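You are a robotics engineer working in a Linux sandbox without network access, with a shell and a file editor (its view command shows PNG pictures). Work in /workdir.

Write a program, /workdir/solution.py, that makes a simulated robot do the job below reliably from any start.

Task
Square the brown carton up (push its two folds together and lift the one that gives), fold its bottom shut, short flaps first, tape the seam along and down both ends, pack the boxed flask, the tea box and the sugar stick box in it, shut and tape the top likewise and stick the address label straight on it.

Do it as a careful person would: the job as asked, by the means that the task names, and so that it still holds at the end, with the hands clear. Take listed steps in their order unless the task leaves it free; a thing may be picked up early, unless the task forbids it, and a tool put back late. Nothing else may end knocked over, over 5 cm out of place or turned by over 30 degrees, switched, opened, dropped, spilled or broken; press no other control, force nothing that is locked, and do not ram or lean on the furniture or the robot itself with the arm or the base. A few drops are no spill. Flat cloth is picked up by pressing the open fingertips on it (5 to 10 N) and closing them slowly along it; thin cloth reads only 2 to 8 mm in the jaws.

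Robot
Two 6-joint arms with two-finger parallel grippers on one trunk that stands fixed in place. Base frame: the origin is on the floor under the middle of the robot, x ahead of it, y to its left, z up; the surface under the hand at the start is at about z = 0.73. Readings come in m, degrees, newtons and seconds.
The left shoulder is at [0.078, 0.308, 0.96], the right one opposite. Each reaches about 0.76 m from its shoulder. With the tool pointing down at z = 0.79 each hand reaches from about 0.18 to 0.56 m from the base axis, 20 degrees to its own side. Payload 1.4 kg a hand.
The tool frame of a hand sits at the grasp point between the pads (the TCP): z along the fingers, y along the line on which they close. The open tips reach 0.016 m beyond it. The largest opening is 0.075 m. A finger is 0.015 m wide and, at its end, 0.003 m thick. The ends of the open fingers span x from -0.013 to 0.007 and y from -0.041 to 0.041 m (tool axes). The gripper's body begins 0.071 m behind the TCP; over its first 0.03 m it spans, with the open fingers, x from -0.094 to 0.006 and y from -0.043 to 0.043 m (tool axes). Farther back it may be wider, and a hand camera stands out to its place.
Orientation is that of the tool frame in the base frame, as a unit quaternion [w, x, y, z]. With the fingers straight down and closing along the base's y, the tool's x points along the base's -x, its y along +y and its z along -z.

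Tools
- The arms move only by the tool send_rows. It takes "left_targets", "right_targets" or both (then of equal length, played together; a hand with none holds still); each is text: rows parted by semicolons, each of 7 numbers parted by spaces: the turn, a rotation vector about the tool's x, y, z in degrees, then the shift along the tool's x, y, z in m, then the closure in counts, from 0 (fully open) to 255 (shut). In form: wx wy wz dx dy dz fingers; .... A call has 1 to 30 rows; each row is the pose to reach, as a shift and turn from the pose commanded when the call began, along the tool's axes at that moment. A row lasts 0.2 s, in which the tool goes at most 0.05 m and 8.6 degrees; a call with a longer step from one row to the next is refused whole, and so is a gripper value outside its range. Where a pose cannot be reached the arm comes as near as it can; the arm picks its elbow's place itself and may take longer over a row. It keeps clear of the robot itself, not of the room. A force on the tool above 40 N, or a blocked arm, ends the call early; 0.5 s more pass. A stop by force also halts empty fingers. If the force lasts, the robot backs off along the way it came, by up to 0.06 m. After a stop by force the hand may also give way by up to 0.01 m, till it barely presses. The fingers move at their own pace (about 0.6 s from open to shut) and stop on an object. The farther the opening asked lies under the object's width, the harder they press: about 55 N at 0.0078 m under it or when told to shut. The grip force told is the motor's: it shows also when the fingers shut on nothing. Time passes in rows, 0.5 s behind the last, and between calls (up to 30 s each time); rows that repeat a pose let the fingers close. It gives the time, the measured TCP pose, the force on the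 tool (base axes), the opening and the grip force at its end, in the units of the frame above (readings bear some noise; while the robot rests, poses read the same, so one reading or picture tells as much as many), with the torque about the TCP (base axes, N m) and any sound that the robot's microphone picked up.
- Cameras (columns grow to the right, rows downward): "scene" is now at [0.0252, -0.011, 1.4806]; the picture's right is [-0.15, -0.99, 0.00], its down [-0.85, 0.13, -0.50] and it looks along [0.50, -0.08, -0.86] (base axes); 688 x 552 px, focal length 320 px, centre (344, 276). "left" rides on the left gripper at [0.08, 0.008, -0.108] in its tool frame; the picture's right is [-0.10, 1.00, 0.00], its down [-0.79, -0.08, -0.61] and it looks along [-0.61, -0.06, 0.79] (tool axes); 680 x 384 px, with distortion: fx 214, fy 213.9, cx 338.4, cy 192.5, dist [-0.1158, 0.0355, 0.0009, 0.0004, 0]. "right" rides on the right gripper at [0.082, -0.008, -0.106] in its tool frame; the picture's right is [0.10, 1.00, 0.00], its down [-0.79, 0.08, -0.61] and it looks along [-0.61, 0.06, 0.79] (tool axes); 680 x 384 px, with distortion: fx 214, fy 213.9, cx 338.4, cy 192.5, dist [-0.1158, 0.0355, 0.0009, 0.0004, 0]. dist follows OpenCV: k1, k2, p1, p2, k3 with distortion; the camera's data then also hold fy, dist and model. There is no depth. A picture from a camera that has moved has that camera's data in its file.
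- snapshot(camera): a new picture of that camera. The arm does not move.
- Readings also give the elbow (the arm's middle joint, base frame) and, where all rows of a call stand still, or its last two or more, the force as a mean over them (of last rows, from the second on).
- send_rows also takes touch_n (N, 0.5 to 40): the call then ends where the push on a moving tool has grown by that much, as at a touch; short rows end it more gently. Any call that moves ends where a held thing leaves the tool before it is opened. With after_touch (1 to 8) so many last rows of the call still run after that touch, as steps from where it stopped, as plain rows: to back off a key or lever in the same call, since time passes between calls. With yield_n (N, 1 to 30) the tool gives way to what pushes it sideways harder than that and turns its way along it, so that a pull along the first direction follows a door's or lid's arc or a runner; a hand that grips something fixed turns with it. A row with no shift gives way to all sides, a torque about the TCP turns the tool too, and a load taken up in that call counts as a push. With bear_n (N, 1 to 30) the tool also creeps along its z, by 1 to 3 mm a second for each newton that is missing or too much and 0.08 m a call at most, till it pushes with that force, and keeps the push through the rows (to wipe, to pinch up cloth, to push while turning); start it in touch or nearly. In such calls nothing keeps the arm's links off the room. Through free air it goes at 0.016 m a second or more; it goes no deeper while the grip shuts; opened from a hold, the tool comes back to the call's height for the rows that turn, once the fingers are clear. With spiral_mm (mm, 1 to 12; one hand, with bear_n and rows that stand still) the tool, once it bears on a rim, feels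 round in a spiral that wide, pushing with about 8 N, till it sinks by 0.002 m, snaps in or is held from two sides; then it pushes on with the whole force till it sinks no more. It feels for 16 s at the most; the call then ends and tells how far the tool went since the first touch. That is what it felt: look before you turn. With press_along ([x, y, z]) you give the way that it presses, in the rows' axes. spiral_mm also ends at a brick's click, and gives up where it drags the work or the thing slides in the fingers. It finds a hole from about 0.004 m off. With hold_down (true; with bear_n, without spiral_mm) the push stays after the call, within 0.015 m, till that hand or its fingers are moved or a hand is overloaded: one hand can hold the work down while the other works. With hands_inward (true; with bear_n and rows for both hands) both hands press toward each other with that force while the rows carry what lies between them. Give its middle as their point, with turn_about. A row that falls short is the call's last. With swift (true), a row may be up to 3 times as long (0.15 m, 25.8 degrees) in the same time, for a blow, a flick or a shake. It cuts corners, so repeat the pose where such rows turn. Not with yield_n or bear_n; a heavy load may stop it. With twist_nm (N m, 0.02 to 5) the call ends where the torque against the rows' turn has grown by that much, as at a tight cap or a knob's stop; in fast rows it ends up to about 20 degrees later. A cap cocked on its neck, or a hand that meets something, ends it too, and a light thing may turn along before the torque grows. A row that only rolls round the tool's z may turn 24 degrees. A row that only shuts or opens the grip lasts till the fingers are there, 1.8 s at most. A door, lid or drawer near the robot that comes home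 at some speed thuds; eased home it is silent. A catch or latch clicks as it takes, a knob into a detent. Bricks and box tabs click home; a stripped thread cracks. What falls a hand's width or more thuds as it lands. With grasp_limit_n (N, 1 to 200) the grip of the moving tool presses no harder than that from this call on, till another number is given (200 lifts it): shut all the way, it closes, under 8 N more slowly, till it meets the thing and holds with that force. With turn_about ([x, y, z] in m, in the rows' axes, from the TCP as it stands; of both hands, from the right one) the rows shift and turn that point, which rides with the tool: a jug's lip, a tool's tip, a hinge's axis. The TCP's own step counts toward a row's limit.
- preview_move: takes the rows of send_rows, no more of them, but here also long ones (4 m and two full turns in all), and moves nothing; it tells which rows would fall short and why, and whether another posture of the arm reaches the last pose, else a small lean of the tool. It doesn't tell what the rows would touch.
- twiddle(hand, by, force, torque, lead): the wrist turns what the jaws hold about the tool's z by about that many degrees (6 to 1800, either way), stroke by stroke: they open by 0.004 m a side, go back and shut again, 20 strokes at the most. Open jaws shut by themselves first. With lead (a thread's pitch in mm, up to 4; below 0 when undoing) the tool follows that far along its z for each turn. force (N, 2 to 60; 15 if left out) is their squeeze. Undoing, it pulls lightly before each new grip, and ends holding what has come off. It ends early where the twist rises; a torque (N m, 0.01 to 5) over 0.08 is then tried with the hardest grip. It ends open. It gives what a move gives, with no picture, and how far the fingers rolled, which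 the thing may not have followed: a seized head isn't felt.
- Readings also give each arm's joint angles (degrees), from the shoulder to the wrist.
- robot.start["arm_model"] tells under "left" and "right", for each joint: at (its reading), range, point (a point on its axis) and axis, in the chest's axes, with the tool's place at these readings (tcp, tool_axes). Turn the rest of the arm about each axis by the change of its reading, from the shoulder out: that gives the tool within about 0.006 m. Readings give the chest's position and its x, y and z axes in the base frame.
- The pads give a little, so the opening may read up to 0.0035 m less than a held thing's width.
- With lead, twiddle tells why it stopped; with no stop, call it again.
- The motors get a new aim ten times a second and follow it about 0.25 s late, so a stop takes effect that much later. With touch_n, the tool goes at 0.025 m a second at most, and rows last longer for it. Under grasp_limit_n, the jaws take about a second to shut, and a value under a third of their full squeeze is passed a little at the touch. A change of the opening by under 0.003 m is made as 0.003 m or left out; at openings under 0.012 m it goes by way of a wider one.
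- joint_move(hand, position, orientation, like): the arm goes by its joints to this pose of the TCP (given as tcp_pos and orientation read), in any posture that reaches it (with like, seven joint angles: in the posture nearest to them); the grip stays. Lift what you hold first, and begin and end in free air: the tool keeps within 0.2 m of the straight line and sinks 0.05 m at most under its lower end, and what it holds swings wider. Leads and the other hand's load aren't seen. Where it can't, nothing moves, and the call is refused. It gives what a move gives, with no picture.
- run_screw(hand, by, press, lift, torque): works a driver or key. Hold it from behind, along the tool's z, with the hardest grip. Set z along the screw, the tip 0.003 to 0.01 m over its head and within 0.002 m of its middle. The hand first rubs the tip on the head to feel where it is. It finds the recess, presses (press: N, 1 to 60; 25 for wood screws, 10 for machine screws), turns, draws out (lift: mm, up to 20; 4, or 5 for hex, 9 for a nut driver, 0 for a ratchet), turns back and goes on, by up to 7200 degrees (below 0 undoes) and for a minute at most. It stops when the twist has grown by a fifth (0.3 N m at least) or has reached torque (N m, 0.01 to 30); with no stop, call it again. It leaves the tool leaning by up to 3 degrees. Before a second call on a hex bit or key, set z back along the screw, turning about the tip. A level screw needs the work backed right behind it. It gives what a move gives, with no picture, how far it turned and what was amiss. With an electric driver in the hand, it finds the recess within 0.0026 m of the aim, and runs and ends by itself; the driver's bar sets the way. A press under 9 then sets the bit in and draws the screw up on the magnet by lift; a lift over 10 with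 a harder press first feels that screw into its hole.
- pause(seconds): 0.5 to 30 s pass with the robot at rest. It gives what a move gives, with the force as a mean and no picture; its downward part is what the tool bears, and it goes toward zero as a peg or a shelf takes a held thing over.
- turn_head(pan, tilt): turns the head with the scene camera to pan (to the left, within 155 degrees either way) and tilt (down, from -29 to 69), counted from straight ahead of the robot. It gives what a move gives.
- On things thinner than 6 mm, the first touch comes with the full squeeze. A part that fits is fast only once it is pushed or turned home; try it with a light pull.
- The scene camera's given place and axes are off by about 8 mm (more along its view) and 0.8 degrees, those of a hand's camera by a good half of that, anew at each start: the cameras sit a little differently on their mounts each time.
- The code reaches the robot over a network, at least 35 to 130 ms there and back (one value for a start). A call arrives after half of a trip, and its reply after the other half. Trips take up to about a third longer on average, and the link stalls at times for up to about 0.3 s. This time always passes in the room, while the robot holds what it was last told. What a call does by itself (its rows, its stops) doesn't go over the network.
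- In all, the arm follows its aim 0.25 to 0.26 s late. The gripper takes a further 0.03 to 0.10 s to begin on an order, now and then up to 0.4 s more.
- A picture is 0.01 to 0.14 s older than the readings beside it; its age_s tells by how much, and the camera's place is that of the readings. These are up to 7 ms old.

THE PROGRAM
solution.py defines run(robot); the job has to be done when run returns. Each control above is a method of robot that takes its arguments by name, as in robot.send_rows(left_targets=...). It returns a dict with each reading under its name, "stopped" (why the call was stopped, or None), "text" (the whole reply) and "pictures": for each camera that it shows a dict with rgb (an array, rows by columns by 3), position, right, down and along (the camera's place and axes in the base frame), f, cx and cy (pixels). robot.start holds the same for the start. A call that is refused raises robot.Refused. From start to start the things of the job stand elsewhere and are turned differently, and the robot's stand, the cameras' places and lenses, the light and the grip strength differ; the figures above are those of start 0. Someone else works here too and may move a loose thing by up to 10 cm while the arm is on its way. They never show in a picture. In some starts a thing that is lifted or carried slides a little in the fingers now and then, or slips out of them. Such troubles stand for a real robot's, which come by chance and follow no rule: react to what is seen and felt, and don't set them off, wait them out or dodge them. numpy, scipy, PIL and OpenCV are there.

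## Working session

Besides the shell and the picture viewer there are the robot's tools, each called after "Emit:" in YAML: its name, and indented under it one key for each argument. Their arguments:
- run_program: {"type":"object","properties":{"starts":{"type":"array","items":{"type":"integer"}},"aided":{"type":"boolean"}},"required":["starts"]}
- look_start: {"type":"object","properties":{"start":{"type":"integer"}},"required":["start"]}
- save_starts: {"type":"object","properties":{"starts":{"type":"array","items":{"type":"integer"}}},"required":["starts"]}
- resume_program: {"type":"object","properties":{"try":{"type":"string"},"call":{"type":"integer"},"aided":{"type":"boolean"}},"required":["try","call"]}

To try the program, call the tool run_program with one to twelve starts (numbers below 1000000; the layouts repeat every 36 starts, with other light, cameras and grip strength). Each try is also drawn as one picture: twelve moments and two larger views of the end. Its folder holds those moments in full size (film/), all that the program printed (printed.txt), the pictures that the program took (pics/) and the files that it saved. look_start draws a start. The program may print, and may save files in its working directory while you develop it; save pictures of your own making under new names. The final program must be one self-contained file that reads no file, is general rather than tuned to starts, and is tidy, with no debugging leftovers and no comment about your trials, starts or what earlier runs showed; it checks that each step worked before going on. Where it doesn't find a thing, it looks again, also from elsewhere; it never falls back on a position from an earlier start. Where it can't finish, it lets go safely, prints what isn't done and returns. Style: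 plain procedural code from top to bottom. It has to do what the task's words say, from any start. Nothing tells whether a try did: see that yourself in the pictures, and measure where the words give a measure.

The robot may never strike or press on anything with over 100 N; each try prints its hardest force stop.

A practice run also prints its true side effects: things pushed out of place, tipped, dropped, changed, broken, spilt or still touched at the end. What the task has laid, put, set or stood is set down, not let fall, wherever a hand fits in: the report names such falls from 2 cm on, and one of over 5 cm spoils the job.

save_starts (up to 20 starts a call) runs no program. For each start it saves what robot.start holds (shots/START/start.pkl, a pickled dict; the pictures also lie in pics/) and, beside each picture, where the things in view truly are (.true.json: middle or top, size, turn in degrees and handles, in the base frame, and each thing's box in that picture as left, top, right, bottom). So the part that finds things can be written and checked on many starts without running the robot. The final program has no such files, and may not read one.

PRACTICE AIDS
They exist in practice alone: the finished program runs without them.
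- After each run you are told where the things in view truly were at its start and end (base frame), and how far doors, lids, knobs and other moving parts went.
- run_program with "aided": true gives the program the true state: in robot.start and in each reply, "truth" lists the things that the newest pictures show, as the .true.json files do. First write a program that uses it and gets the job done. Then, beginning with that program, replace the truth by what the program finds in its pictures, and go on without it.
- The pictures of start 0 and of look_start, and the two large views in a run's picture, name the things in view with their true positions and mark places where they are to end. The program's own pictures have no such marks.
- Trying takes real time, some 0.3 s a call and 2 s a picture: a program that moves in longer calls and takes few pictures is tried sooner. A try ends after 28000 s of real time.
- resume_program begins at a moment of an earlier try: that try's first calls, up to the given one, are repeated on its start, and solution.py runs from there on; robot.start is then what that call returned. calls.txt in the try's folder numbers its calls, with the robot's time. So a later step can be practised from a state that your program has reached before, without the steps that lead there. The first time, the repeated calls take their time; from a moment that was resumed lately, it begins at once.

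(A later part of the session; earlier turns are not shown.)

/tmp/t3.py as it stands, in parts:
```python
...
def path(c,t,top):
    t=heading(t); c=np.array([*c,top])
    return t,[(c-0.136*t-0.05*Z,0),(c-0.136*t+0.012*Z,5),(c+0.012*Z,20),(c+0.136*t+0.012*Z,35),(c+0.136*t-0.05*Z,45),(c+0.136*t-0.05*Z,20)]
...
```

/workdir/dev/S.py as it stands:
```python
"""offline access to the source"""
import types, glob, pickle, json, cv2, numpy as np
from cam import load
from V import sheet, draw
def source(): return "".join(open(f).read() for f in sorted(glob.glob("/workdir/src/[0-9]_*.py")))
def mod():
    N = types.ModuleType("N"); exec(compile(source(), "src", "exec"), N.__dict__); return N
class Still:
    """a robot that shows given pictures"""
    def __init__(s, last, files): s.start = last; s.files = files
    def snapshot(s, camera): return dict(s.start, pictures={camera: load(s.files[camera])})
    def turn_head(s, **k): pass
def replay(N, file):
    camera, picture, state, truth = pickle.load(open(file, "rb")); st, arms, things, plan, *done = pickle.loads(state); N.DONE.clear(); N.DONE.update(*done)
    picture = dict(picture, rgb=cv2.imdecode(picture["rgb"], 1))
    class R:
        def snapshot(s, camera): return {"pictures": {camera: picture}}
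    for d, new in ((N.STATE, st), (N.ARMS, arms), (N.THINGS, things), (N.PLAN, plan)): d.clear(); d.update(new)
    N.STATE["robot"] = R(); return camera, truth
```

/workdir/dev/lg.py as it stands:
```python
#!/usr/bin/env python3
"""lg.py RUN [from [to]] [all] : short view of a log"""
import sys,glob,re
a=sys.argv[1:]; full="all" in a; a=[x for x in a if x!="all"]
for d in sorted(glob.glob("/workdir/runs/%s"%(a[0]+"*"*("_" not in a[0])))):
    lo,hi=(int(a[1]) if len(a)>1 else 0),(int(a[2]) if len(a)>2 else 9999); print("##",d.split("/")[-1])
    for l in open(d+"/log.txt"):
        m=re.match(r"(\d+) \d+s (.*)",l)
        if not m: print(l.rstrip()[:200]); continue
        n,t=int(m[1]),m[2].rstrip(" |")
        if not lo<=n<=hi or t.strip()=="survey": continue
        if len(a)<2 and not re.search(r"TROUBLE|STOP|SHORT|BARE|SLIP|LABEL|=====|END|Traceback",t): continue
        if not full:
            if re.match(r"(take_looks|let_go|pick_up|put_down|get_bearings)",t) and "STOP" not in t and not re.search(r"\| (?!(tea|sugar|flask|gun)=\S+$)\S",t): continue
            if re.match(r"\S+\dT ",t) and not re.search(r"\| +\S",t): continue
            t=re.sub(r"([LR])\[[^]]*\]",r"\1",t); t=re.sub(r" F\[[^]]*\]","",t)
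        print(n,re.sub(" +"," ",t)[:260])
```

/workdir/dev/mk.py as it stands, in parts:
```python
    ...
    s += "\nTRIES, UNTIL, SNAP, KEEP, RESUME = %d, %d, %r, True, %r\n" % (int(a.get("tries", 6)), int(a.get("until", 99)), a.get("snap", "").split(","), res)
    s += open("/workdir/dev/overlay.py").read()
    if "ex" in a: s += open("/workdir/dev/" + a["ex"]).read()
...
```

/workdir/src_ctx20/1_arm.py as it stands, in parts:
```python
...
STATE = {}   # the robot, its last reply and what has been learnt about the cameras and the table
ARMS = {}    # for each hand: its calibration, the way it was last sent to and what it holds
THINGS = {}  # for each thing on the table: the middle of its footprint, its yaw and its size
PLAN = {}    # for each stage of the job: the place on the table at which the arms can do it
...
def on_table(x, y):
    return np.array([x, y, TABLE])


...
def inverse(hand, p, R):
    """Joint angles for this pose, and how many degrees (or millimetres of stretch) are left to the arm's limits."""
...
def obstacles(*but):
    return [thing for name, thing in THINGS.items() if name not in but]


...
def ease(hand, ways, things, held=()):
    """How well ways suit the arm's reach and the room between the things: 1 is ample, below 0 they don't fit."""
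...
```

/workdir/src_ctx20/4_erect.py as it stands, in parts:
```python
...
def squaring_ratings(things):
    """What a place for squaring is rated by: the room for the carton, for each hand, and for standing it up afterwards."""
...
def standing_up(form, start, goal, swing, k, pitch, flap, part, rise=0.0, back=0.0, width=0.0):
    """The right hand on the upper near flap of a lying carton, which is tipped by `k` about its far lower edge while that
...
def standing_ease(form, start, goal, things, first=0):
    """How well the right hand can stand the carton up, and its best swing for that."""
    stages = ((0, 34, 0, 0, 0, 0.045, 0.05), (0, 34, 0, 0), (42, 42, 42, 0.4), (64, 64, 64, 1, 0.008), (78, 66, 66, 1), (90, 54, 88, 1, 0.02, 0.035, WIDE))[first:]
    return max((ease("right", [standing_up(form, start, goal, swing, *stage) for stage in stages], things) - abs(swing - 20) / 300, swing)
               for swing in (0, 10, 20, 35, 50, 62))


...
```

View /workdir/runs/122_start91/film.png

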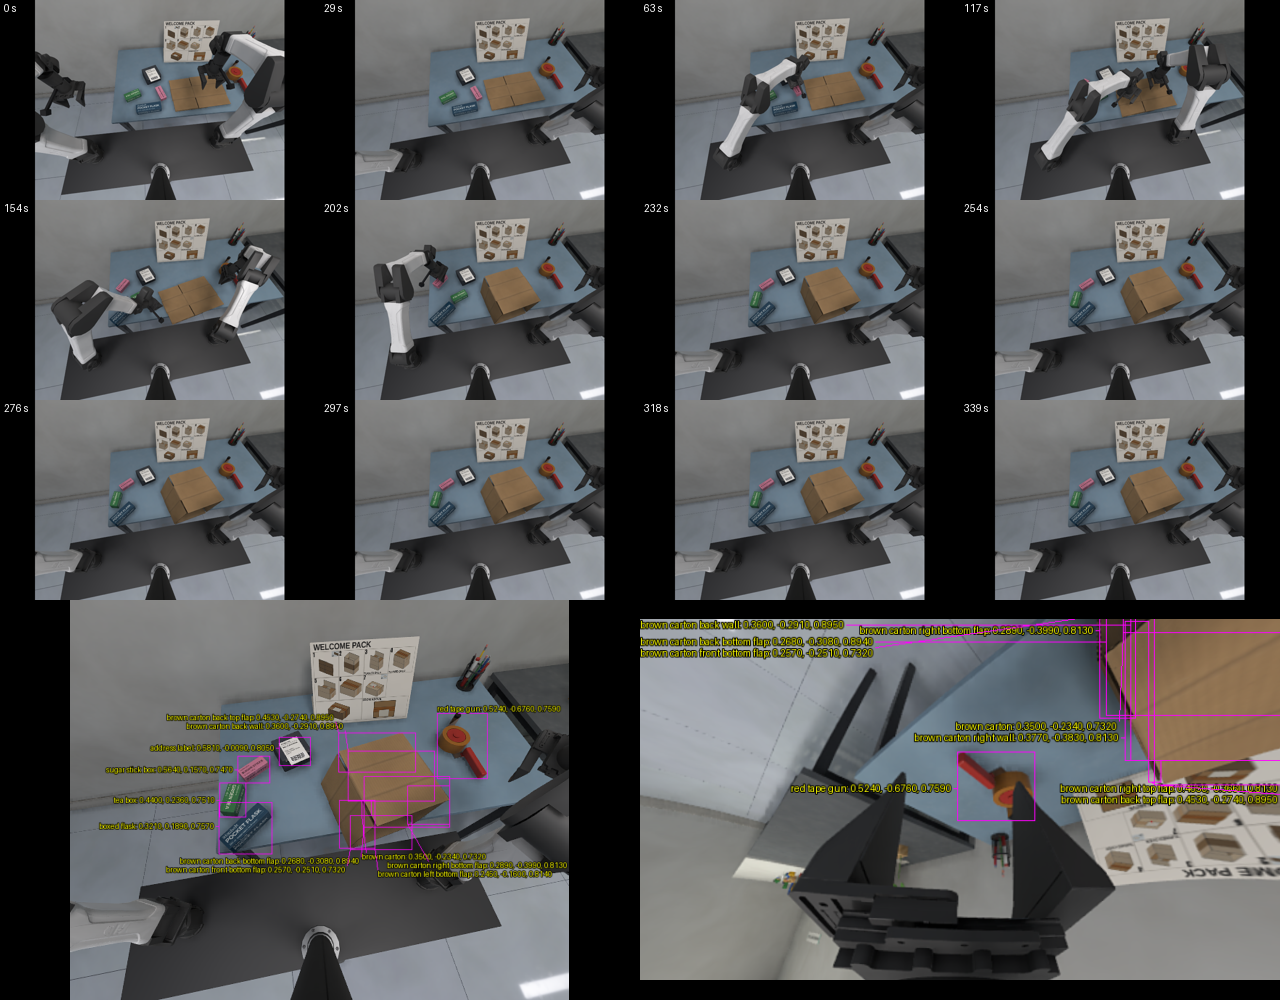

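```bash
cd /workdir && cat src/4_erect.py
```

```text
# ---------------------------------------------------------------- squaring and turning the carton

# The flat carton gives only to a push right at the level of its creases. Each hand gets an edge of a fingertip to that
# level by standing its other finger on the table.
SPAN = 0.41
LEFT_EDGE = np.array([0, -0.003, 0.016])
RIGHT_EDGE = np.array([0, 0.0128, 0.016])
FOR_TURNING = {"left": (-0.035, 0.16, 0.008, -50), "right": (0, -0.08, 0.013, 0)}
FOR_SLIDING = {"right": (0, 0, 0.012, 0)}
SKID = {"lying": (0.018, -0.01, 0), "on end": (-0.014, 0, 0)}  # how far a carton slides, ahead and to the left, as it comes to stand


def at_left_fold(flat, out=0.0, rise=0.0, push=0.0, down=0.0):
    centre, yaw = flat[:2]
    v, R = heading(yaw + 90), tool(yaw - 68, 50, -90)
    edge = centre + (SPAN / 2 + out) * v + (0.0037 + rise) * Z
    return way(edge - R @ LEFT_EDGE, R, 0, -push * v - down * Z, edge)


def at_right_fold(flat, span, tilt, push=0.0, down=0.0, rise=0.0):
    """The finger's edge `span` from the left fold, on a line tilted up from the table, pushing toward that fold."""
    centre, yaw = flat[:2]
    v, R = heading(yaw + 90), tool(yaw + 68, 67, 90)
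    edge = centre + (SPAN / 2 - span * cos(tilt)) * v + (0.01 + span * sin(tilt) + rise) * Z
    return way(edge - R @ RIGHT_EDGE, R, 0.019, push * (cos(tilt) * v - sin(tilt) * Z) - down * Z, edge)


def opened_to(flat, angle):
    """The side of the right hand's shut fingers leads the lifted fold to where the walls stand at this angle."""
    centre, yaw = flat[:2]
    v, lean = heading(yaw + 90), np.interp(angle, (60, 105, 125), (5, 33, 40))
    across, up = 0.237 + 0.167 * cos(angle), 0.167 * sin(angle)
    slope = np.interp(angle, (90, 120), (np.degrees(np.arctan2(up, across)), 85))
    R = turn(Z, yaw) @ turn(X, -lean) @ turn(Y, -np.interp(lean, (20, 40), (8, 22))) @ tool(0, 90)
    point = centre + (SPAN / 2 - across) * v + (0.008 + up) * Z
    return way(point - R @ [0, 0.007, 0.006], R, 0, 3 * (cos(slope) * v - sin(slope) * Z), point)


def tube_of(flat):
    return flat[0] + 0.1 * heading(flat[1] + 90), flat[1]


def turning_ease(places, things):
    return min(ease(hand, [dragging(place, spot, rise) for place in places for rise in (0, 0.06)], things) for hand, spot in FOR_TURNING.items())


def squaring_zone(flat):
    return flat[0] + 0.055 * heading(flat[1] + 90), flat[1], (0.273, SPAN + 0.11, 0.18)


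def squaring_ratings(things):
    """What a place for squaring is rated by: the room for the carton, for each hand, and for standing it up afterwards."""
    def pushed(place):
        return place[0] + 0.018 * heading(place[1] + 90), place[1]

    def left(flat):
        return [at_left_fold(flat, 0, 0, 6, 5), at_left_fold(flat, 0.07, 0.06), at_left_fold(flat, 0.14, 0.18)]

    def right(flat):
        return [at_right_fold(flat, SPAN + 0.035, 0), at_right_fold(flat, SPAN, 20, 18), opened_to(flat, 105), opened_to(flat, 145)]

    return (lambda place: clear(squaring_zone(place), things, 0.08),
            lambda place: ease("left", left(pushed(place)), things), lambda place: ease("right", right(pushed(place)), things),
            lambda place: standing_ease("lying", tube_of(place), PLAN["shut bottom up"], things)[0])


def pop_open(flat):
    """Pushes the two folds together and lifts the right one till the walls part.
    Returns where the carton then lies, and how far out the left hand stands."""
    yaw, v = flat[1], heading(flat[1] + 90)
    flat, clear_of = (flat[0] + 0.018 * v, yaw), SPAN + 0.035
    travel("left", at_left_fold(flat, 0, 0.06))
    travel("right", at_right_fold(flat, clear_of, 0, rise=0.06))
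    confirm_carton()
    follow({"left": [at_left_fold(flat, 0, 0.015)], "right": [at_right_fold(flat, clear_of, 0, rise=0.015)]}, speed=0.1, grasp_limit_n=200)
    trim(*HANDS)
    follow({"left": [at_left_fold(flat), at_left_fold(flat, down=5)],
            "right": [at_right_fold(flat, clear_of, 0), at_right_fold(flat, clear_of, 0, down=2.5)]}, speed=0.04)
    rise = lag("right")[2]
    move("right", at_right_fold(flat, SPAN, 0, 1, 0.5, rise), at_right_fold(flat, SPAN, 0, 8, 1, rise), speed=0.04)
    fold = point_of("right", RIGHT_EDGE) + SPAN * v
    out = (point_of("left", LEFT_EDGE) - fold) @ v
    check(-0.015 < out < 0.025, "the fingers aren't at the folds")
    flat = (flat[0] + ((fold - flat[0]) @ v - SPAN / 2) * v, yaw)
    follow({"left": [at_left_fold(flat, out, 0, 3, 5)] * 4, "right": [at_right_fold(flat, SPAN, tilt, 9, -0.5) for tilt in (2, 8, 14, 20)]}, speed=0.1)
    for push in range(11, 28, 2):
        follow({"left": [at_left_fold(flat, out, 0, 0.4 * push, 4)] * 6, "right": [at_right_fold(flat, SPAN, 20, push, -0.5)] * 6}, speed=0.08)
        if np.linalg.norm(point_of("right", RIGHT_EDGE) - fold) < SPAN - 0.02:
            return flat, out
    follow({"left": [at_left_fold(flat, out, 0, 2, 4)] * 3, "right": [at_right_fold(flat, SPAN, tilt, 7) for tilt in (20, 10, 0)]}, speed=0.1)
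    raise Trouble("the folds don't give")


def over_fold(flat, out, first):
    """Leads the lifted fold on from the angle `first` to well past square, so that it springs back to about square."""
    angles = np.linspace(first, 102, 6)
    follow({"left": [at_left_fold(flat, out, 0, 2, 3)] * 6, "right": [opened_to(flat, angle) for angle in angles]}, speed=0.06)
    move("left", at_left_fold(flat, out + 0.003), at_left_fold(flat, 0.07, 0.06), at_left_fold(flat, 0.14, 0.18))
    THINGS.pop("flat", None)
    note_carton("lying", (flat[0] + 0.085 * heading(flat[1] + 90), flat[1]))
    move("right", *[opened_to(flat, angle) for angle in (*range(115, 146, 10), 145, *range(140, 80, -10))], speed=0.06)
    p, R = pose("right")
    move("right", way(p - 0.05 * heading(flat[1] + 90) + 0.05 * Z, R), speed=0.08)
    rest(*HANDS)
    recognise_carton()


def slide_flat(goal, spots):
    drag(THINGS["flat"], goal, spots, 5)
    THINGS["flat"] = (*goal, THINGS["flat"][2])
    rest(*HANDS)
    survey("flat")


def place_flat():
    """Slides the flat carton to where it is squared, if need be by way of a place where both hands reach it to turn it."""
    (centre, yaw), roomy = PLAN["square"], PLAN["turn"][0]
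    for _ in range(7):
        flat, things = THINGS["flat"], obstacles("flat")
        if abs(flat[1] - yaw) > 5:
            goals = [(spot, yaw) for spot in (centre, roomy) if turning_ease((flat, (spot, yaw)), things) > -0.1]
            slide_flat(*((goals[0], FOR_TURNING) if goals else ((roomy, flat[1]), FOR_SLIDING)))
        else:
            PLAN.pop("square at this yaw", None)
            goal = choose("square at this yaw", *centre[:2], flat[1], (0,), *squaring_ratings(things), span=0.03, step=0.01)
            now, then = (min(rating(place) for rating in squaring_ratings(things)) for place in (flat, goal))
            if now > min(then - 0.2, 0.5):
                return
            slide_flat(goal, FOR_SLIDING)


def square_carton():
    if STATE["form"] == "lying":
        (centre, yaw), angle = find_carton(), max(80 + STATE["shear"], 5)
        flat = (centre - 0.0815 * heading(yaw + 90), yaw)
        travel("left", at_left_fold(flat, 0.008, 0.04))
        travel("right", opened_to((flat[0] - 0.03 * heading(yaw + 90) + 0.03 * Z, yaw), angle))
        move("left", at_left_fold(flat, 0.008), at_left_fold(flat, 0.008, down=3), speed=0.05)
        move("right", opened_to((flat[0] - 0.03 * heading(yaw + 90), yaw), angle), speed=0.06)
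        over_fold(flat, 0.003, angle)
        return
    prepare("flat")
    place_flat()
    over_fold(*pop_open(THINGS["flat"]), 60)


def foot_of(form, start, goal, part):
    """A lying carton's far lower edge, when that has slid this part of the way to where the carton is to stand."""
    depth, _, high = LYING[form]
    foot = goal[0] - turn(Z, goal[1]) @ (SKID[form] + (high / 2 - 0.002) * X)
    return blend((on_table(*start[0][:2]) + depth / 2 * heading(start[1]), start[1]), (foot, goal[1]), part)


def trail(form, start, goal):
    """Footprints of the lower part of the carton while it is stood up."""
    stages = [(*foot_of(form, start, goal, part), behind, ahead) for part, behind, ahead in ((0.15, 0.11, 0.05), (0.45, 0.08, 0.07), (0.8, 0.05, 0.1))]
    return [(foot + (ahead - behind) / 2 * heading(yaw), yaw, (ahead + behind, LYING[form][1], 0.075)) for foot, yaw, behind, ahead in stages]


def standing_up(form, start, goal, swing, k, pitch, flap, part, rise=0.0, back=0.0, width=0.0):
    """The right hand on the upper near flap of a lying carton, which is tipped by `k` about its far lower edge while that
    edge slides `part` of the way. The hand is pitched by `pitch` and swung by `swing`, the flap raised by `flap`."""
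    (depth, _, high), (foot, yaw) = LYING[form], foot_of(form, start, goal, part)
    hinge = (depth - FLAP) * (sin(k) * Z - cos(k) * X) + (high - 0.004) * (cos(k) * Z + sin(k) * X)
    p = foot + rise * Z + turn(Z, yaw) @ (hinge + 0.07 * (sin(flap) * Z - cos(flap) * X) + back * (sin(pitch) * Z - cos(pitch) * X))
    return way(p, turn(Z, yaw) @ turn(Y, pitch) @ tool(swing, 0, -90), width, 0.5 * Z * (k > 0))


def standing_ease(form, start, goal, things, first=0):
    """How well the right hand can stand the carton up, and its best swing for that."""
    stages = ((0, 34, 0, 0, 0, 0.045, 0.05), (0, 34, 0, 0), (42, 42, 42, 0.4), (64, 64, 64, 1, 0.008), (78, 66, 66, 1), (90, 54, 88, 1, 0.02, 0.035, WIDE))[first:]
    return max((ease("right", [standing_up(form, start, goal, swing, *stage) for stage in stages], things) - abs(swing - 20) / 300, swing)
               for swing in (0, 10, 20, 35, 50, 62))


def stand_up(goal):
    """Pinches the upper near flap and stands the carton on its far end. `goal` has the yaw of the way it tips."""
    form, start = STATE["form"], find_carton()
    swing = standing_ease(form, start, goal, obstacles("carton"))[1]

    def at(*stage):
        return standing_up(form, start, goal, swing, *stage)

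    travel("right", at(0, 34, 0, 0, 0, 0.045, 0.05))
    confirm_carton()
    move("right", at(0, 34, 0, 0, 0, 0, 0.05), *[at(0, 34, 5, 0, 0, 0, 0.014)] * 3, at(22, 34, 27, 0, 0, 0, 0.014), speed=0.1, grasp_limit_n=15)
    move("right", at(22, 34, 30, 0))
    check(opening("right") > 0.0015, "the flap isn't in the jaws")
    move("right", at(34, 34, 34, 0.1, 0.004), at(42, 42, 42, 0.4, 0.012), at(55, 55, 55, 0.8, 0.012), at(64, 64, 64, 1, 0.008), speed=0.12, spin=30)
    move("right", at(66, 66, 66, 1, -0.002), at(78, 66, 66, 1, -0.002), speed=0.06, spin=25)
    note_carton(*(("bottom up", goal) if form == "lying" else ("upright", (goal[0], goal[1] + 90))))
    move("right", *[at(78, 66, 72, 1, 0, 0, 0.02)] * 2, at(84, 64, 84, 1, 0, 0, 0.03), at(90, 62, 92, 1, 0, 0, 0.04),
         at(90, 62, 86, 1, 0, 0, WIDE), at(90, 54, 88, 1, 0.02, 0.035, WIDE), speed=0.06)
    rest("right")
    recognise_carton()


def stand_bottom_up():
    prepare()
    stand_up(PLAN["shut bottom up"])


HIGH_HOLD = ((0, 0.045, 0.035), (0, 0, 0.035, 3))
LOW_HOLD = ((0, 0.028, 0.005), (0, 0, 0, 5))
TIPPING = ((10, 0, 0.005, 5), (25, 0, 0.005, 5), (45, 0, 0.005, 5), (60, 0, 0.025, 5), (90, 0, 0.062, 5))


def pivot(start, goal, k):
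    """The spot under the pinch at the near end of the bottom-up carton, and the way to its far end, toward which it is tipped by `k`."""
    first, last = on_table(*start[0][:2]) + 0.1 * heading(start[1] + 90), goal[0] + 0.04 * heading(goal[1])
    return first + (last - first) * min(k / 70, 1), np.interp(k, (25, 70), (start[1] - 90, goal[1]))


def swept(start, goal):
    """Footprints of the lower part of the carton on its way."""
    stages = [(*pivot(start, goal, k), ahead) for k, ahead in ((15, 0.204), (30, 0.176), (50, 0.14), (70, 0.13))]
    return [(near + (ahead - 0.03) / 2 * heading(yaw), yaw, (ahead + 0.03, 0.177, 0.08)) for near, yaw, ahead in stages]


def tumbling(hand, start, goal, k, out=0.0, rise=0.0, push=0.0):
    """A hand's outer finger on a long wall at that pinch."""
    side, (near, yaw) = SIDE[hand], pivot(start, goal, k)
    outward = side * heading(yaw + 90)
    R = turn(Z, yaw) @ turn(Y, np.interp(k, (0, 90), (22, 84) if side > 0 else (44, 76)) - 90) @ turn(X, -side * 42) @ tool(0, 90)
    tip = near + (0.2235 * sin(k) + 0.128 * cos(k) + rise) * Z + (0.0885 + out) * outward
    return way(tip - R @ [-0.003, side * WIDE / 2, 0.016], R, WIDE, -push * outward + 0.4 * Z * (k > 0), tip)


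def tumbling_ease(start, goal, stages, things):
    return min(ease(hand, [tumbling(hand, start, goal, *stage) for stage in stages], things) for hand in HANDS)


def lay_on_end():
    """Lifts the near end of the bottom-up carton between both hands till it hangs, and sets it down on its far end.
    Where the hands have no room for that, they first slide it by a higher hold."""
    prepare()
    start, roomy, goal = find_carton(), PLAN["lift"], PLAN["on end"]

    def at(*stage, place=None):
        return lambda hand: tumbling(hand, place or start, goal, *stage)

    for hand in HANDS:
        travel(hand, at(*HIGH_HOLD[0])(hand))
    confirm_carton()
    if apart(start, roomy) > 0.01:
        both(at(0, 0.015, 0.035), at(*HIGH_HOLD[1]), at(*HIGH_HOLD[1], place=blend(start, roomy, 0.5)),
             *[at(0, out, 0.035, push, place=roomy) for out, push in ((0, 3), (0, 0), (0.04, 0))], speed=0.05)
        note_carton("bottom up", roomy, SHUT)
        start = find_carton()
    both(at(*LOW_HOLD[0]), at(0, 0.015), speed=0.12, grasp_limit_n=200)
    trim(*HANDS)
    both(at(*LOW_HOLD[1]), speed=0.06)
    both(*[at(*stage) for stage in TIPPING], speed=0.08, spin=30)
    STATE["last"] = STATE["robot"].pause(seconds=1.5)
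    both(at(90, 0, -0.006, 5), speed=0.05)
    untrim(*HANDS)
    both(at(90), at(90, 0.02), at(90, 0.05, 0.03), speed=0.1)
    note_carton("on end", goal)
    rest(*HANDS)
    recognise_carton()


def stand_upright():
    prepare()
    stand_up((PLAN["pack"][0], PLAN["pack"][1] - 90))
```

```bash
cd /workdir && python3 dev/lg.py 122_start91 132 160 all | cut -c1-230; grep -n "plan" runs/122_start91/log.txt | cut -c1-420 | head -5; cd dev; export OMP_NUM_THREADS=1 OPENBLAS_NUM_THREADS=1; cat > /tmp/r3.py <<'EOF'
import sys; sys.path.insert(0,'/workdir/dev')
from S import *
N=mod(); replay(N,"/workdir/runs/122_start91/dbg/look_132.pkl")
print({k:(v[0][:2].round(3).tolist(),round(v[1])) for k,v in N.THINGS.items()}, N.STATE["edges"], N.ARMS["right"]["offset"].round(1), N.ARMS["right"]["shift"])
start=N.THINGS["carton"]; goal=N.PLAN["shut bottom up"]; print(goal)
th=N.obstacles("carton")
stages = ((0, 34, 0, 0, 0, 0.045, 0.05), (0, 34, 0, 0), (42, 42, 42, 0.4), (64, 64, 64, 1, 0.008), (78, 66, 66, 1), (90, 54, 88, 1, 0.02, 0.035, .075))
for swing in (0,10,20,35,50,62,75):
    print(swing,[round(float(N.ease("right",[N.standing_up("lying",start,goal,swing,*s)],th)),2) for s in stages], N.inverse("right",*N.standing_up("lying",start,goal,swing,*stages[0])[:2])[0].round())
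print(N.standing_ease("lying",start,goal,th))
EOF
python3 /tmp/r3.py; ls; grep -h "meet the robot" ../runs/1[12]*/log.txt | awk '{print $4,$5}' | sort | uniq -c
```

```text
## 122_start91
132  carton stand_up:1472 lying 0.88 [351,-239] 10 sh-5
133 SHORT stand_up:1478 right row 22 (row 22: the arm would meet the robot's body; short by 0.007 m and 5.0 degrees)
134 SHORT stand_up:1478 right row 2 (row 2: the arm would meet the robot's body; short by 0.008 m and 5.0 degrees)
135 SHORT stand_up:1478 right row 1 (row 1: the arm would meet the robot's body; short by 0.009 m and 6.0 degrees)
136 SHORT stand_up:1478 right row 1 (row 1: the arm would meet the robot's body; short by 0.008 m and 6.0 degrees)
137 SHORT stand_up:1478 right row 1 (row 1: the arm would meet the robot's body; short by 0.012 m and 8.0 degrees)
138 SHORT stand_up:1478 right row 1 (row 1: the arm would meet the robot's body; short by 0.011 m and 7.0 degrees)
139 SHORT stand_up:1478 right row 1 (row 1: the arm would meet the robot's body; short by 0.015 m and 8.0 degrees)
140 SHORT stand_up:1478 right row 1 (row 1: the arm would meet the robot's body; short by 0.013 m and 7.0 degrees)
141 SHORT stand_up:1478 right row 1 (row 1: the arm would meet the robot's body; short by 0.015 m and 7.0 degrees)
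141 stand_up:1478T |R[223,-331,938] e[28,-64,10] r48 F[-1,0,0] o50.0 | lw=77
142 let_go:1144 |R[218,-407,961] e[10,-29,-32] r12 F[1,0,-1] o65.0 | lw=70
144 stand_back:2394T |R[200,-558,1016] e[0,2,-4] r1 F[-1,1,-1] o75.0
145  find [flat 0.57 [364,-317] 10]
145  carton recognise_carton:921 lying 0.88 [351,-239] 10 sh-14 lying:0.88 bottom up:0.84
145 ===== 2 stand it bottom up real 251s
146  carton prepare:2340 lying 0.88 [351,-239] 10 sh-14
147  survey [tea 0.72 [439,238] -15 err [-1,2] -0]
147  plan lift=[500,-190]60(0.8) 0.2s
148  carton stand_up:1472 lying 0.88 [351,-239] 10 sh-14
149 SHORT stand_up:1478 right row 21 (row 21: the arm would meet the robot's body; short by 0.003 m and 2.0 degrees)
150 SHORT stand_up:1478 right row 2 (row 2: the arm would meet the robot's body; short by 0.004 m and 2.0 degrees)
151 SHORT stand_up:1478 right row 1 (row 1: the arm would meet the robot's body; short by 0.007 m and 5.0 degrees)
152 SHORT stand_up:1478 right row 1 (row 1: the arm would meet the robot's body; short by 0.009 m and 6.0 degrees)
153 SHORT stand_up:1478 right row 1 (row 1: the arm would meet the robot's body; short by 0.012 m and 8.0 degrees)
154 SHORT stand_up:1478 right row 1 (row 1: the arm would meet the robot's body; short by 0.01 m and 7.0 degrees)
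155 SHORT stand_up:1478 right row 1 (row 1: the arm would meet the robot's body; short by 0.015 m and 8.0 degrees)
156 SHORT stand_up:1478 right row 1 (row 1: the arm would meet the robot's body; short by 0.013 m and 7.0 degrees)
157 SHORT stand_up:1478 right row 1 (row 1: the arm would meet the robot's body; short by 0.014 m and 7.0 degrees)
157 stand_up:1478T |R[216,-334,938] e[22,-67,9] r49 F[0,0,0] o50.0
158 let_go:1144 |R[219,-416,958] e[13,-35,-35] r13 F[0,3,-1] o65.0
160 stand_back:2394T |R[199,-558,1018] e[-1,2,-2] r1 F[1,-2,1] o75.0
23:31 46s   plan gun back=[527,-675]1(0.8) gun=[420,-500]65(0.8) shut upright=[435,-190]5(0.8) tape upright=[480,-170]55(0.8) shut bottom up=[395,-150]5(0.8) tape bottom up=[460,-150]60(0.7) pack=[400,-80]35(0.8) lift=[500,-190]60(0.8) on end=[370,-170]0(0.8) square=[395,-261]10(0.6) turn=[395,-261]10(0.8) 8.3s
93:103 188s   plan lift=[500,-190]60(0.8) 0.2s
137:147 252s   plan lift=[500,-190]60(0.8) 0.2s
155:163 274s   plan lift=[500,-190]60(0.8) 0.2s
172:177 295s   plan lift=[500,-190]60(0.8) 0.2s
{'gun': ([0.527, -0.675], 2), 'feeder': ([0.607, 0.001], 17), 'leaflet': ([0.848, -0.337], -5), np.str_('flask'): ([0.32, 0.191], -50), 'carton': ([0.351, -0.239], 10), np.str_('sugar'): ([0.564, 0.162], -59), np.str_('tea'): ([0.439, 0.239], -16)} (np.float64(0.25323219826224513), np.float64(0.2989139177846412)) [-0.8  1.   1.1  0.7  0.5 -0.5] [0.00865933 0.00103441 0.00918782]
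(array([ 0.395, -0.15 ,  0.73 ]), 5)
0 [-1.54, -1.72, 1.0, 1.0, 1.0, 1.0] [110. -48. 164.  78. 145.  16.]
10 [-2.47, -1.7, 1.0, 1.0, 1.0, 1.0] [130. -54. 165.  93. 143.  36.]
20 [-2.04, -1.99, 1.0, 1.0, 1.0, 1.0] [-140.  -40.  169.  109.   85.  106.]
35 [-1.81, -5.64, 1.0, 1.0, 1.0, 1.0] [-85. -26. 165.  95.  51. 136.]
50 [-1.82, -3.58, 1.0, 1.0, 1.0, 1.0] [-72.  -6. 159.  89.  51. 136.]
62 [-1.53, -2.34, -1.52, 1.0, 1.0, 1.0] [-64.   8. 153.  89.  52. 133.]
75 [-1.14, -1.43, -5.42, 1.0, 1.0, 1.0] [-57.  21. 147.  92.  55. 129.]
(np.float64(-1.6734104521460686), 62)
S.py
V.py
base.py
bl.py
bl2.py
bl3.py
build.sh
build2.sh
cal.py
cam.py
cams.pkl
cc.py
close.py
coll.py
colours.py
dbg.py
dbg2.py
dry.py
e1.py
e11.py
e12.py
e13.py
e14.py
e15.py
e16.py
e17.py
ed.py
ex1.py
ex10.py
ex11.py
ex12.py
ex13.py
ex14.py
ex15.py
ex16.py
ex17.py
ex18.py
ex19.py
ex2.py
ex20.py
ex21.py
ex22.py
ex23.py
ex24.py
ex25.py
ex26.py
ex27.py
ex28.py
ex29.py
ex3.py
ex30.py
ex31.py
ex32.py
ex33.py
ex34.py
ex35.py
ex36.py
ex37.py
ex38.py
ex39.py
ex4.py
ex40.py
ex41.py
ex42.py
ex5.py
ex6.py
ex7.py
ex8.py
ex9.py
fc.py
ff.py
fingers.py
fingers2.py
flaps.py
flip.py
ft.py
fttrue.py
g1.py
g2.py
gun.py
gun2.py
h1.py
h2.py
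h3.py
h4.py
h5.py
h6.py
h7.py
handerr.py
handerr2.py
held.py
held2.py
held3.py
held4.py
hold.py
hold2.py
kin.py
label.py
layouts.pkl
layouts.py
lg.py
lookat.py
mk.py
mock.py
mont.py
motion.py
motion2.py
nf.py
ns.py
ns2.py
off.py
overlay.py
pack.py
plate.py
q1.py
q2.py
q3.py
rc.py
rc2.py
sc.py
sc2.py
scan.py
sl.py
slip.py
sq.py
sq2.py
starterr.py
steps.py
steps2.py
steps3.py
steps4.py
steps5.py
steps6.py
su.py
t.py
t1.py
t10.py
t11.py
t12.py
t13.py
t14.py
t2.py
t3.py
t4.py
t5.py
t6.py
t7.py
t8.py
t9.py
tape.py
tp.py
truecam.py
ts.py
unused.py
up.py
up2.py
vis.py
wall_scan.py
x1.py
x2.py
x3.py
x4.py
x5.py
x6.py
x7.py
      8 lay_on_end:1457 left
      4 let_go:1083 left
      1 over_fold:1392 left
      1 pick_up:1052 right
      1 pick_up:1054 right
      1 pick_up:1057 right
      5 pop_open:1287 right
     10 pop_open:1289 right
      1 pop_open:1292 left
      2 pop_open:1294 left
      1 pop_open:1322 left
      2 pop_open:1324 left
      2 pop_open:1369 left
      5 pop_open:1371 left
      5 stand_back:2273 right
     18 stand_up:1398 right
     12 stand_up:1400 right
     42 stand_up:1478 right
```

```bash
cd /workdir && python3 dev/lg.py 122_start91 30 60 | cut -c1-200; cd dev; export OMP_NUM_THREADS=1 OPENBLAS_NUM_THREADS=1; cat > /tmp/r3.py <<'EOF'
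import sys; sys.path.insert(0,'/workdir/dev')
from S import *
N=mod(); replay(N,"/workdir/runs/122_start91/dbg/look_077.pkl")
print({str(k):(v[0][:2].round(3).tolist(),round(v[1])) for k,v in N.THINGS.items()}, N.STATE["edges"])
th=N.obstacles("flat")
for p in ((.395,-.261,10),(.396,-.261,11.4),(.365,-.291,11.4),(.367,-.298,12),(.395,-.291,11.4)):
    print(p,[round(float(r((N.on_table(*p[:2]),p[2]))),2) for r in N.squaring_ratings(th)])
replay(N,"/workdir/runs/122_start91/dbg/look_132.pkl")
goal=N.PLAN["shut bottom up"]
for yaw in (-10,0,10,20):
  print("yaw",yaw,"y:",np.arange(-.28,-.07,.03).round(2))
  for x in (.31,.33,.35,.37,.39,.41,.44):
    print(x,*["%5.1f"%N.standing_ease("lying",(N.on_table(x,y),yaw),goal,[])[0] for y in np.arange(-.28,-.07,.03)])
EOF
python3 /tmp/r3.py; cd ..; for r in runs/12[02]_* runs/116_*; do echo $r $(grep -B60 "===== 2 " $r/log.txt | grep "survey.*flat" | tail -1 | grep -o "flat [^]]*\][^]]*") $(grep -m1 "recognise_carton.* lying" $r/log.txt | cut -d' ' -f6-11); done
```

```text
## 122_start91
30  calib right [-0.8,1.0,1.1,0.7,0.5,-0.5] [9,1,9] [-2,-2,10,-6,2,5]
30 ===== 1 square the carton real 44s
31  plan gun back=[527,-675]1(0.8) gun=[420,-500]65(0.8) shut upright=[435,-190]5(0.8) tape upright=[480,-170]55(0.8) shut bottom up=[395,-150]5(0.8) tape bottom up=[460,-150]60(0.7) pack=[400,-80]35(
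33  find [sugar 0.84 [448,-52] 18 err [3,4] 0]
46  find [flask 0.74 [330,37] -87 err [1,-2] -1]
51  find [tea 0.56 [472,96] -3 err [34,26] 65]
51  find [sugar 0.00 ]
53  find [tea 0.76 [438,70] 112 err [0,0] 0]
53  find [sugar 0.80 [559,188] -41 err [2,2] -1]
{'tea': ([0.438, 0.07], 112), 'flat': ([0.395, -0.261], 10), 'gun': ([0.527, -0.675], 2), 'feeder': ([0.607, 0.001], 17), 'leaflet': ([0.848, -0.337], -5), 'sugar': ([0.56, 0.189], -40), 'flask': ([0.327, 0.187], -50)} (np.float64(0.25323219826224513), np.float64(0.2989139177846412))
(0.395, -0.261, 10) [-2.91, 0.66, 0.65, 0.64]
(0.396, -0.261, 11.4) [-2.75, 0.62, 0.5, 0.6]
(0.365, -0.291, 11.4) [-0.74, 0.5, 0.37, -0.96]
(0.367, -0.298, 12) [-0.56, 0.44, 0.19, -0.87]
(0.395, -0.291, 11.4) [-1.55, 1.0, 0.01, -0.05]
yaw -10 y: [-0.28 -0.25 -0.22 -0.19 -0.16 -0.13 -0.1  -0.07]
0.31  -1.2  -1.7  -1.8  -1.3  -1.2  -1.3  -1.3  -1.9
0.33  -2.0  -1.1  -1.4  -0.8  -0.8  -1.1  -1.3  -1.4
0.35  -1.1  -0.9  -0.9  -0.7  -0.4  -0.5  -0.8  -0.8
0.37  -0.6  -0.6   0.1   0.0  -0.6  -0.3  -0.7  -0.6
0.39  -0.1   0.4   0.4   0.5  -0.4   0.2  -0.6   0.1
0.41   0.6   0.9   1.0   0.9   0.5   0.6   0.3   0.7
0.44   0.9   0.9   1.0   1.0   1.0   1.0   1.0   0.9
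yaw 0 y: [-0.28 -0.25 -0.22 -0.19 -0.16 -0.13 -0.1  -0.07]
0.31  -1.5  -1.7  -2.0  -2.1  -0.9  -0.7  -0.5  -1.4
0.33  -1.2  -1.3  -1.3  -1.1  -0.8  -0.7  -0.5  -1.4
0.35  -1.1  -1.4  -1.0  -0.5  -0.1  -0.3  -0.2  -0.6
0.37  -1.4  -0.6   0.0   0.1   0.2  -0.2  -0.3  -0.5
0.39  -1.3   0.0   0.4   0.5   0.1   0.3  -0.3   0.2
0.41  -1.3  -0.2   0.7   0.9   1.0   0.9   0.3   0.9
0.44  -0.2   0.1   0.9   0.9   1.0   1.0   1.0   1.0
yaw 10 y: [-0.28 -0.25 -0.22 -0.19 -0.16 -0.13 -0.1  -0.07]
0.31  -1.3  -1.2  -1.1  -1.2  -1.5  -1.0  -0.9  -0.7
0.33  -1.2  -1.0  -1.3  -1.3  -0.8  -0.3   0.0  -0.9
0.35  -1.1  -1.3  -1.2  -0.8  -0.3   0.1   0.5  -0.5
0.37  -1.6  -1.1  -0.9   0.2   0.3   0.7   0.3  -0.3
0.39  -1.2  -1.0  -0.9  -0.0   0.8   0.6   0.3   0.4
0.41  -1.4  -1.3  -0.9  -0.2   0.8   0.8   0.9   1.0
0.44  -0.4  -0.2   0.0   0.1   0.9   0.9   1.0   1.0
yaw 20 y: [-0.28 -0.25 -0.22 -0.19 -0.16 -0.13 -0.1  -0.07]
0.31  -1.3  -1.3  -1.0  -1.1  -1.2  -1.3  -0.5   0.1
0.33  -1.1  -1.1  -1.2  -1.4  -1.0  -0.4   0.2   0.1
0.35  -1.3  -1.2  -1.4  -1.4  -0.6   0.0   0.3   0.6
0.37  -1.4  -1.6  -1.1  -1.4  -0.6   0.2   0.5   0.8
0.39  -1.6  -1.6  -1.2  -1.4  -0.6   0.0   0.9   0.8
0.41  -1.7  -1.5  -1.2  -0.8  -0.4  -0.0   0.9   0.9
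0.44  -0.4  -0.6  -0.2   0.3   0.0   0.5   0.9   1.0
runs/120_start38 flat 0.87 [464,-246] 0 recognise_carton:921 lying 0.82 [456,-162] -3 sh-9
runs/120_start72 flat 0.88 [381,-237] 2 recognise_carton:921 lying 0.85 [373,-162] -6 sh-9
runs/120_start73 flat 0.91 [423,-140] 19 recognise_carton:921 lying 0.86 [398,-73] 18 sh-8
runs/120_start75 flat 0.92 [411,-188] 9 recognise_carton:921 lying 0.86 [399,-116] 8 sh-9
runs/120_start76 flat 0.92 [398,-332] -19 recognise_carton:921 lying 0.88 [421,-248] -23 sh-10
runs/120_start77 flat 0.88 [416,-209] 9 recognise_carton:921 lying 0.83 [401,-141] 6 sh-9
runs/120_start78 flat 0.87 [470,-221] -3 recognise_carton:921 lying 0.83 [469,-148] -3 sh-8
runs/120_start84 flat 0.92 [439,-199] 13 recognise_carton:921 lying 0.87 [424,-133] 12 sh-5
runs/120_start88 flat 0.89 [389,-263] -15 recognise_carton:921 lying 0.84 [406,-191] -16 sh-9
runs/120_start93 flat 0.87 [459,-223] 6 recognise_carton:921 lying 0.83 [447,-159] 5 sh-6
runs/120_start95 flat 0.87 [394,-140] 6 recognise_carton:921 lying 0.83 [383,-64] 3 sh-9
runs/120_start97 flat 0.90 [415,-85] 17 recognise_carton:921 lying 0.86 [391,-15] 15 sh-7
runs/122_start100 flat 0.88 [463,-223] 1 recognise_carton:921 lying 0.84 [462,-158] -1 sh-8
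runs/122_start106 flat 0.90 [422,-167] 13 recognise_carton:921 lying 0.85 [405,-93] 10 sh-6
runs/122_start107 flat 0.87 [440,-296] -16 recognise_carton:921 lying 0.83 [456,-225] -19 sh-9
runs/122_start83 flat 0.91 [404,-178] 10 recognise_carton:921 lying 0.86 [394,-119] 8 sh-7
runs/122_start85 flat 0.90 [379,-229] 17 recognise_carton:921 lying 0.85 [350,-131] 14 sh-8
runs/122_start89 flat 0.87 [413,-171] 1 recognise_carton:921 lying 0.82 [408,-91] -1 sh-9
runs/122_start91 flat 0.91 [367,-298] 12 recognise_carton:921 lying 0.88 [351,-239] 10 sh-5
runs/122_start92 flat 0.85 [446,-183] 2 recognise_carton:921 lying 0.81 [438,-118] -0 sh-5
runs/122_start94 flat 0.86 [412,-151] 5 recognise_carton:921 lying 0.81 [402,-72] 2 sh-8
runs/122_start96 flat 0.89 [439,-193] 10 recognise_carton:921 lying 0.85 [425,-115] 9 sh-5
runs/122_start98 flat 0.90 [415,-113] 11 recognise_carton:921 lying 0.85 [400,-47] 10 sh-7
runs/122_start99 flat 0.87 [417,-226] 7 recognise_carton:921 lying 0.83 [407,-161] 6 sh-8
runs/116_start11 flat 0.91 [405,-140] 16 recognise_carton:903 lying 0.89 [380,-72] 18 sh-8
runs/116_start32 flat 0.88 [406,-285] 3 recognise_carton:903 lying 0.84 [400,-220] 2 sh-6
runs/116_start38 flat 0.80 [422,-253] -3 recognise_carton:903 lying 0.75 [421,-163] -6 sh-6
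runs/116_start43 flat 0.88 [445,-192] 5 recognise_carton:903 lying 0.85 [436,-121] 4 sh-8
runs/116_start45 flat 0.90 [460,-102] 17 recognise_carton:903 lying 0.84 [439,-44] 16 sh-7
runs/116_start46 flat 0.92 [355,-247] 0 recognise_carton:903 lying 0.87 [353,-166] -6 sh-9
runs/116_start50 flat 0.90 [408,-103] 15 recognise_carton:903 lying 0.85 [398,-55] 13 sh-8
runs/116_start51 flat 0.89 [415,-238] 9 recognise_carton:903 lying 0.84 [401,-157] 9 sh-9
runs/116_start54 flat 0.90 [434,-176] 11 recognise_carton:903 lying 0.85 [419,-106] 9 sh-9
runs/116_start65 flat 0.89 [397,-190] 12 recognise_carton:903 lying 0.84 [379,-118] 10 sh-7
runs/116_start66 flat 0.86 [396,-251] 3 recognise_carton:903 lying 0.82 [393,-172] 1 sh-9
runs/116_start67 flat 0.90 [440,-261] 0 recognise_carton:903 lying 0.85 [441,-191] -2 sh-8
```

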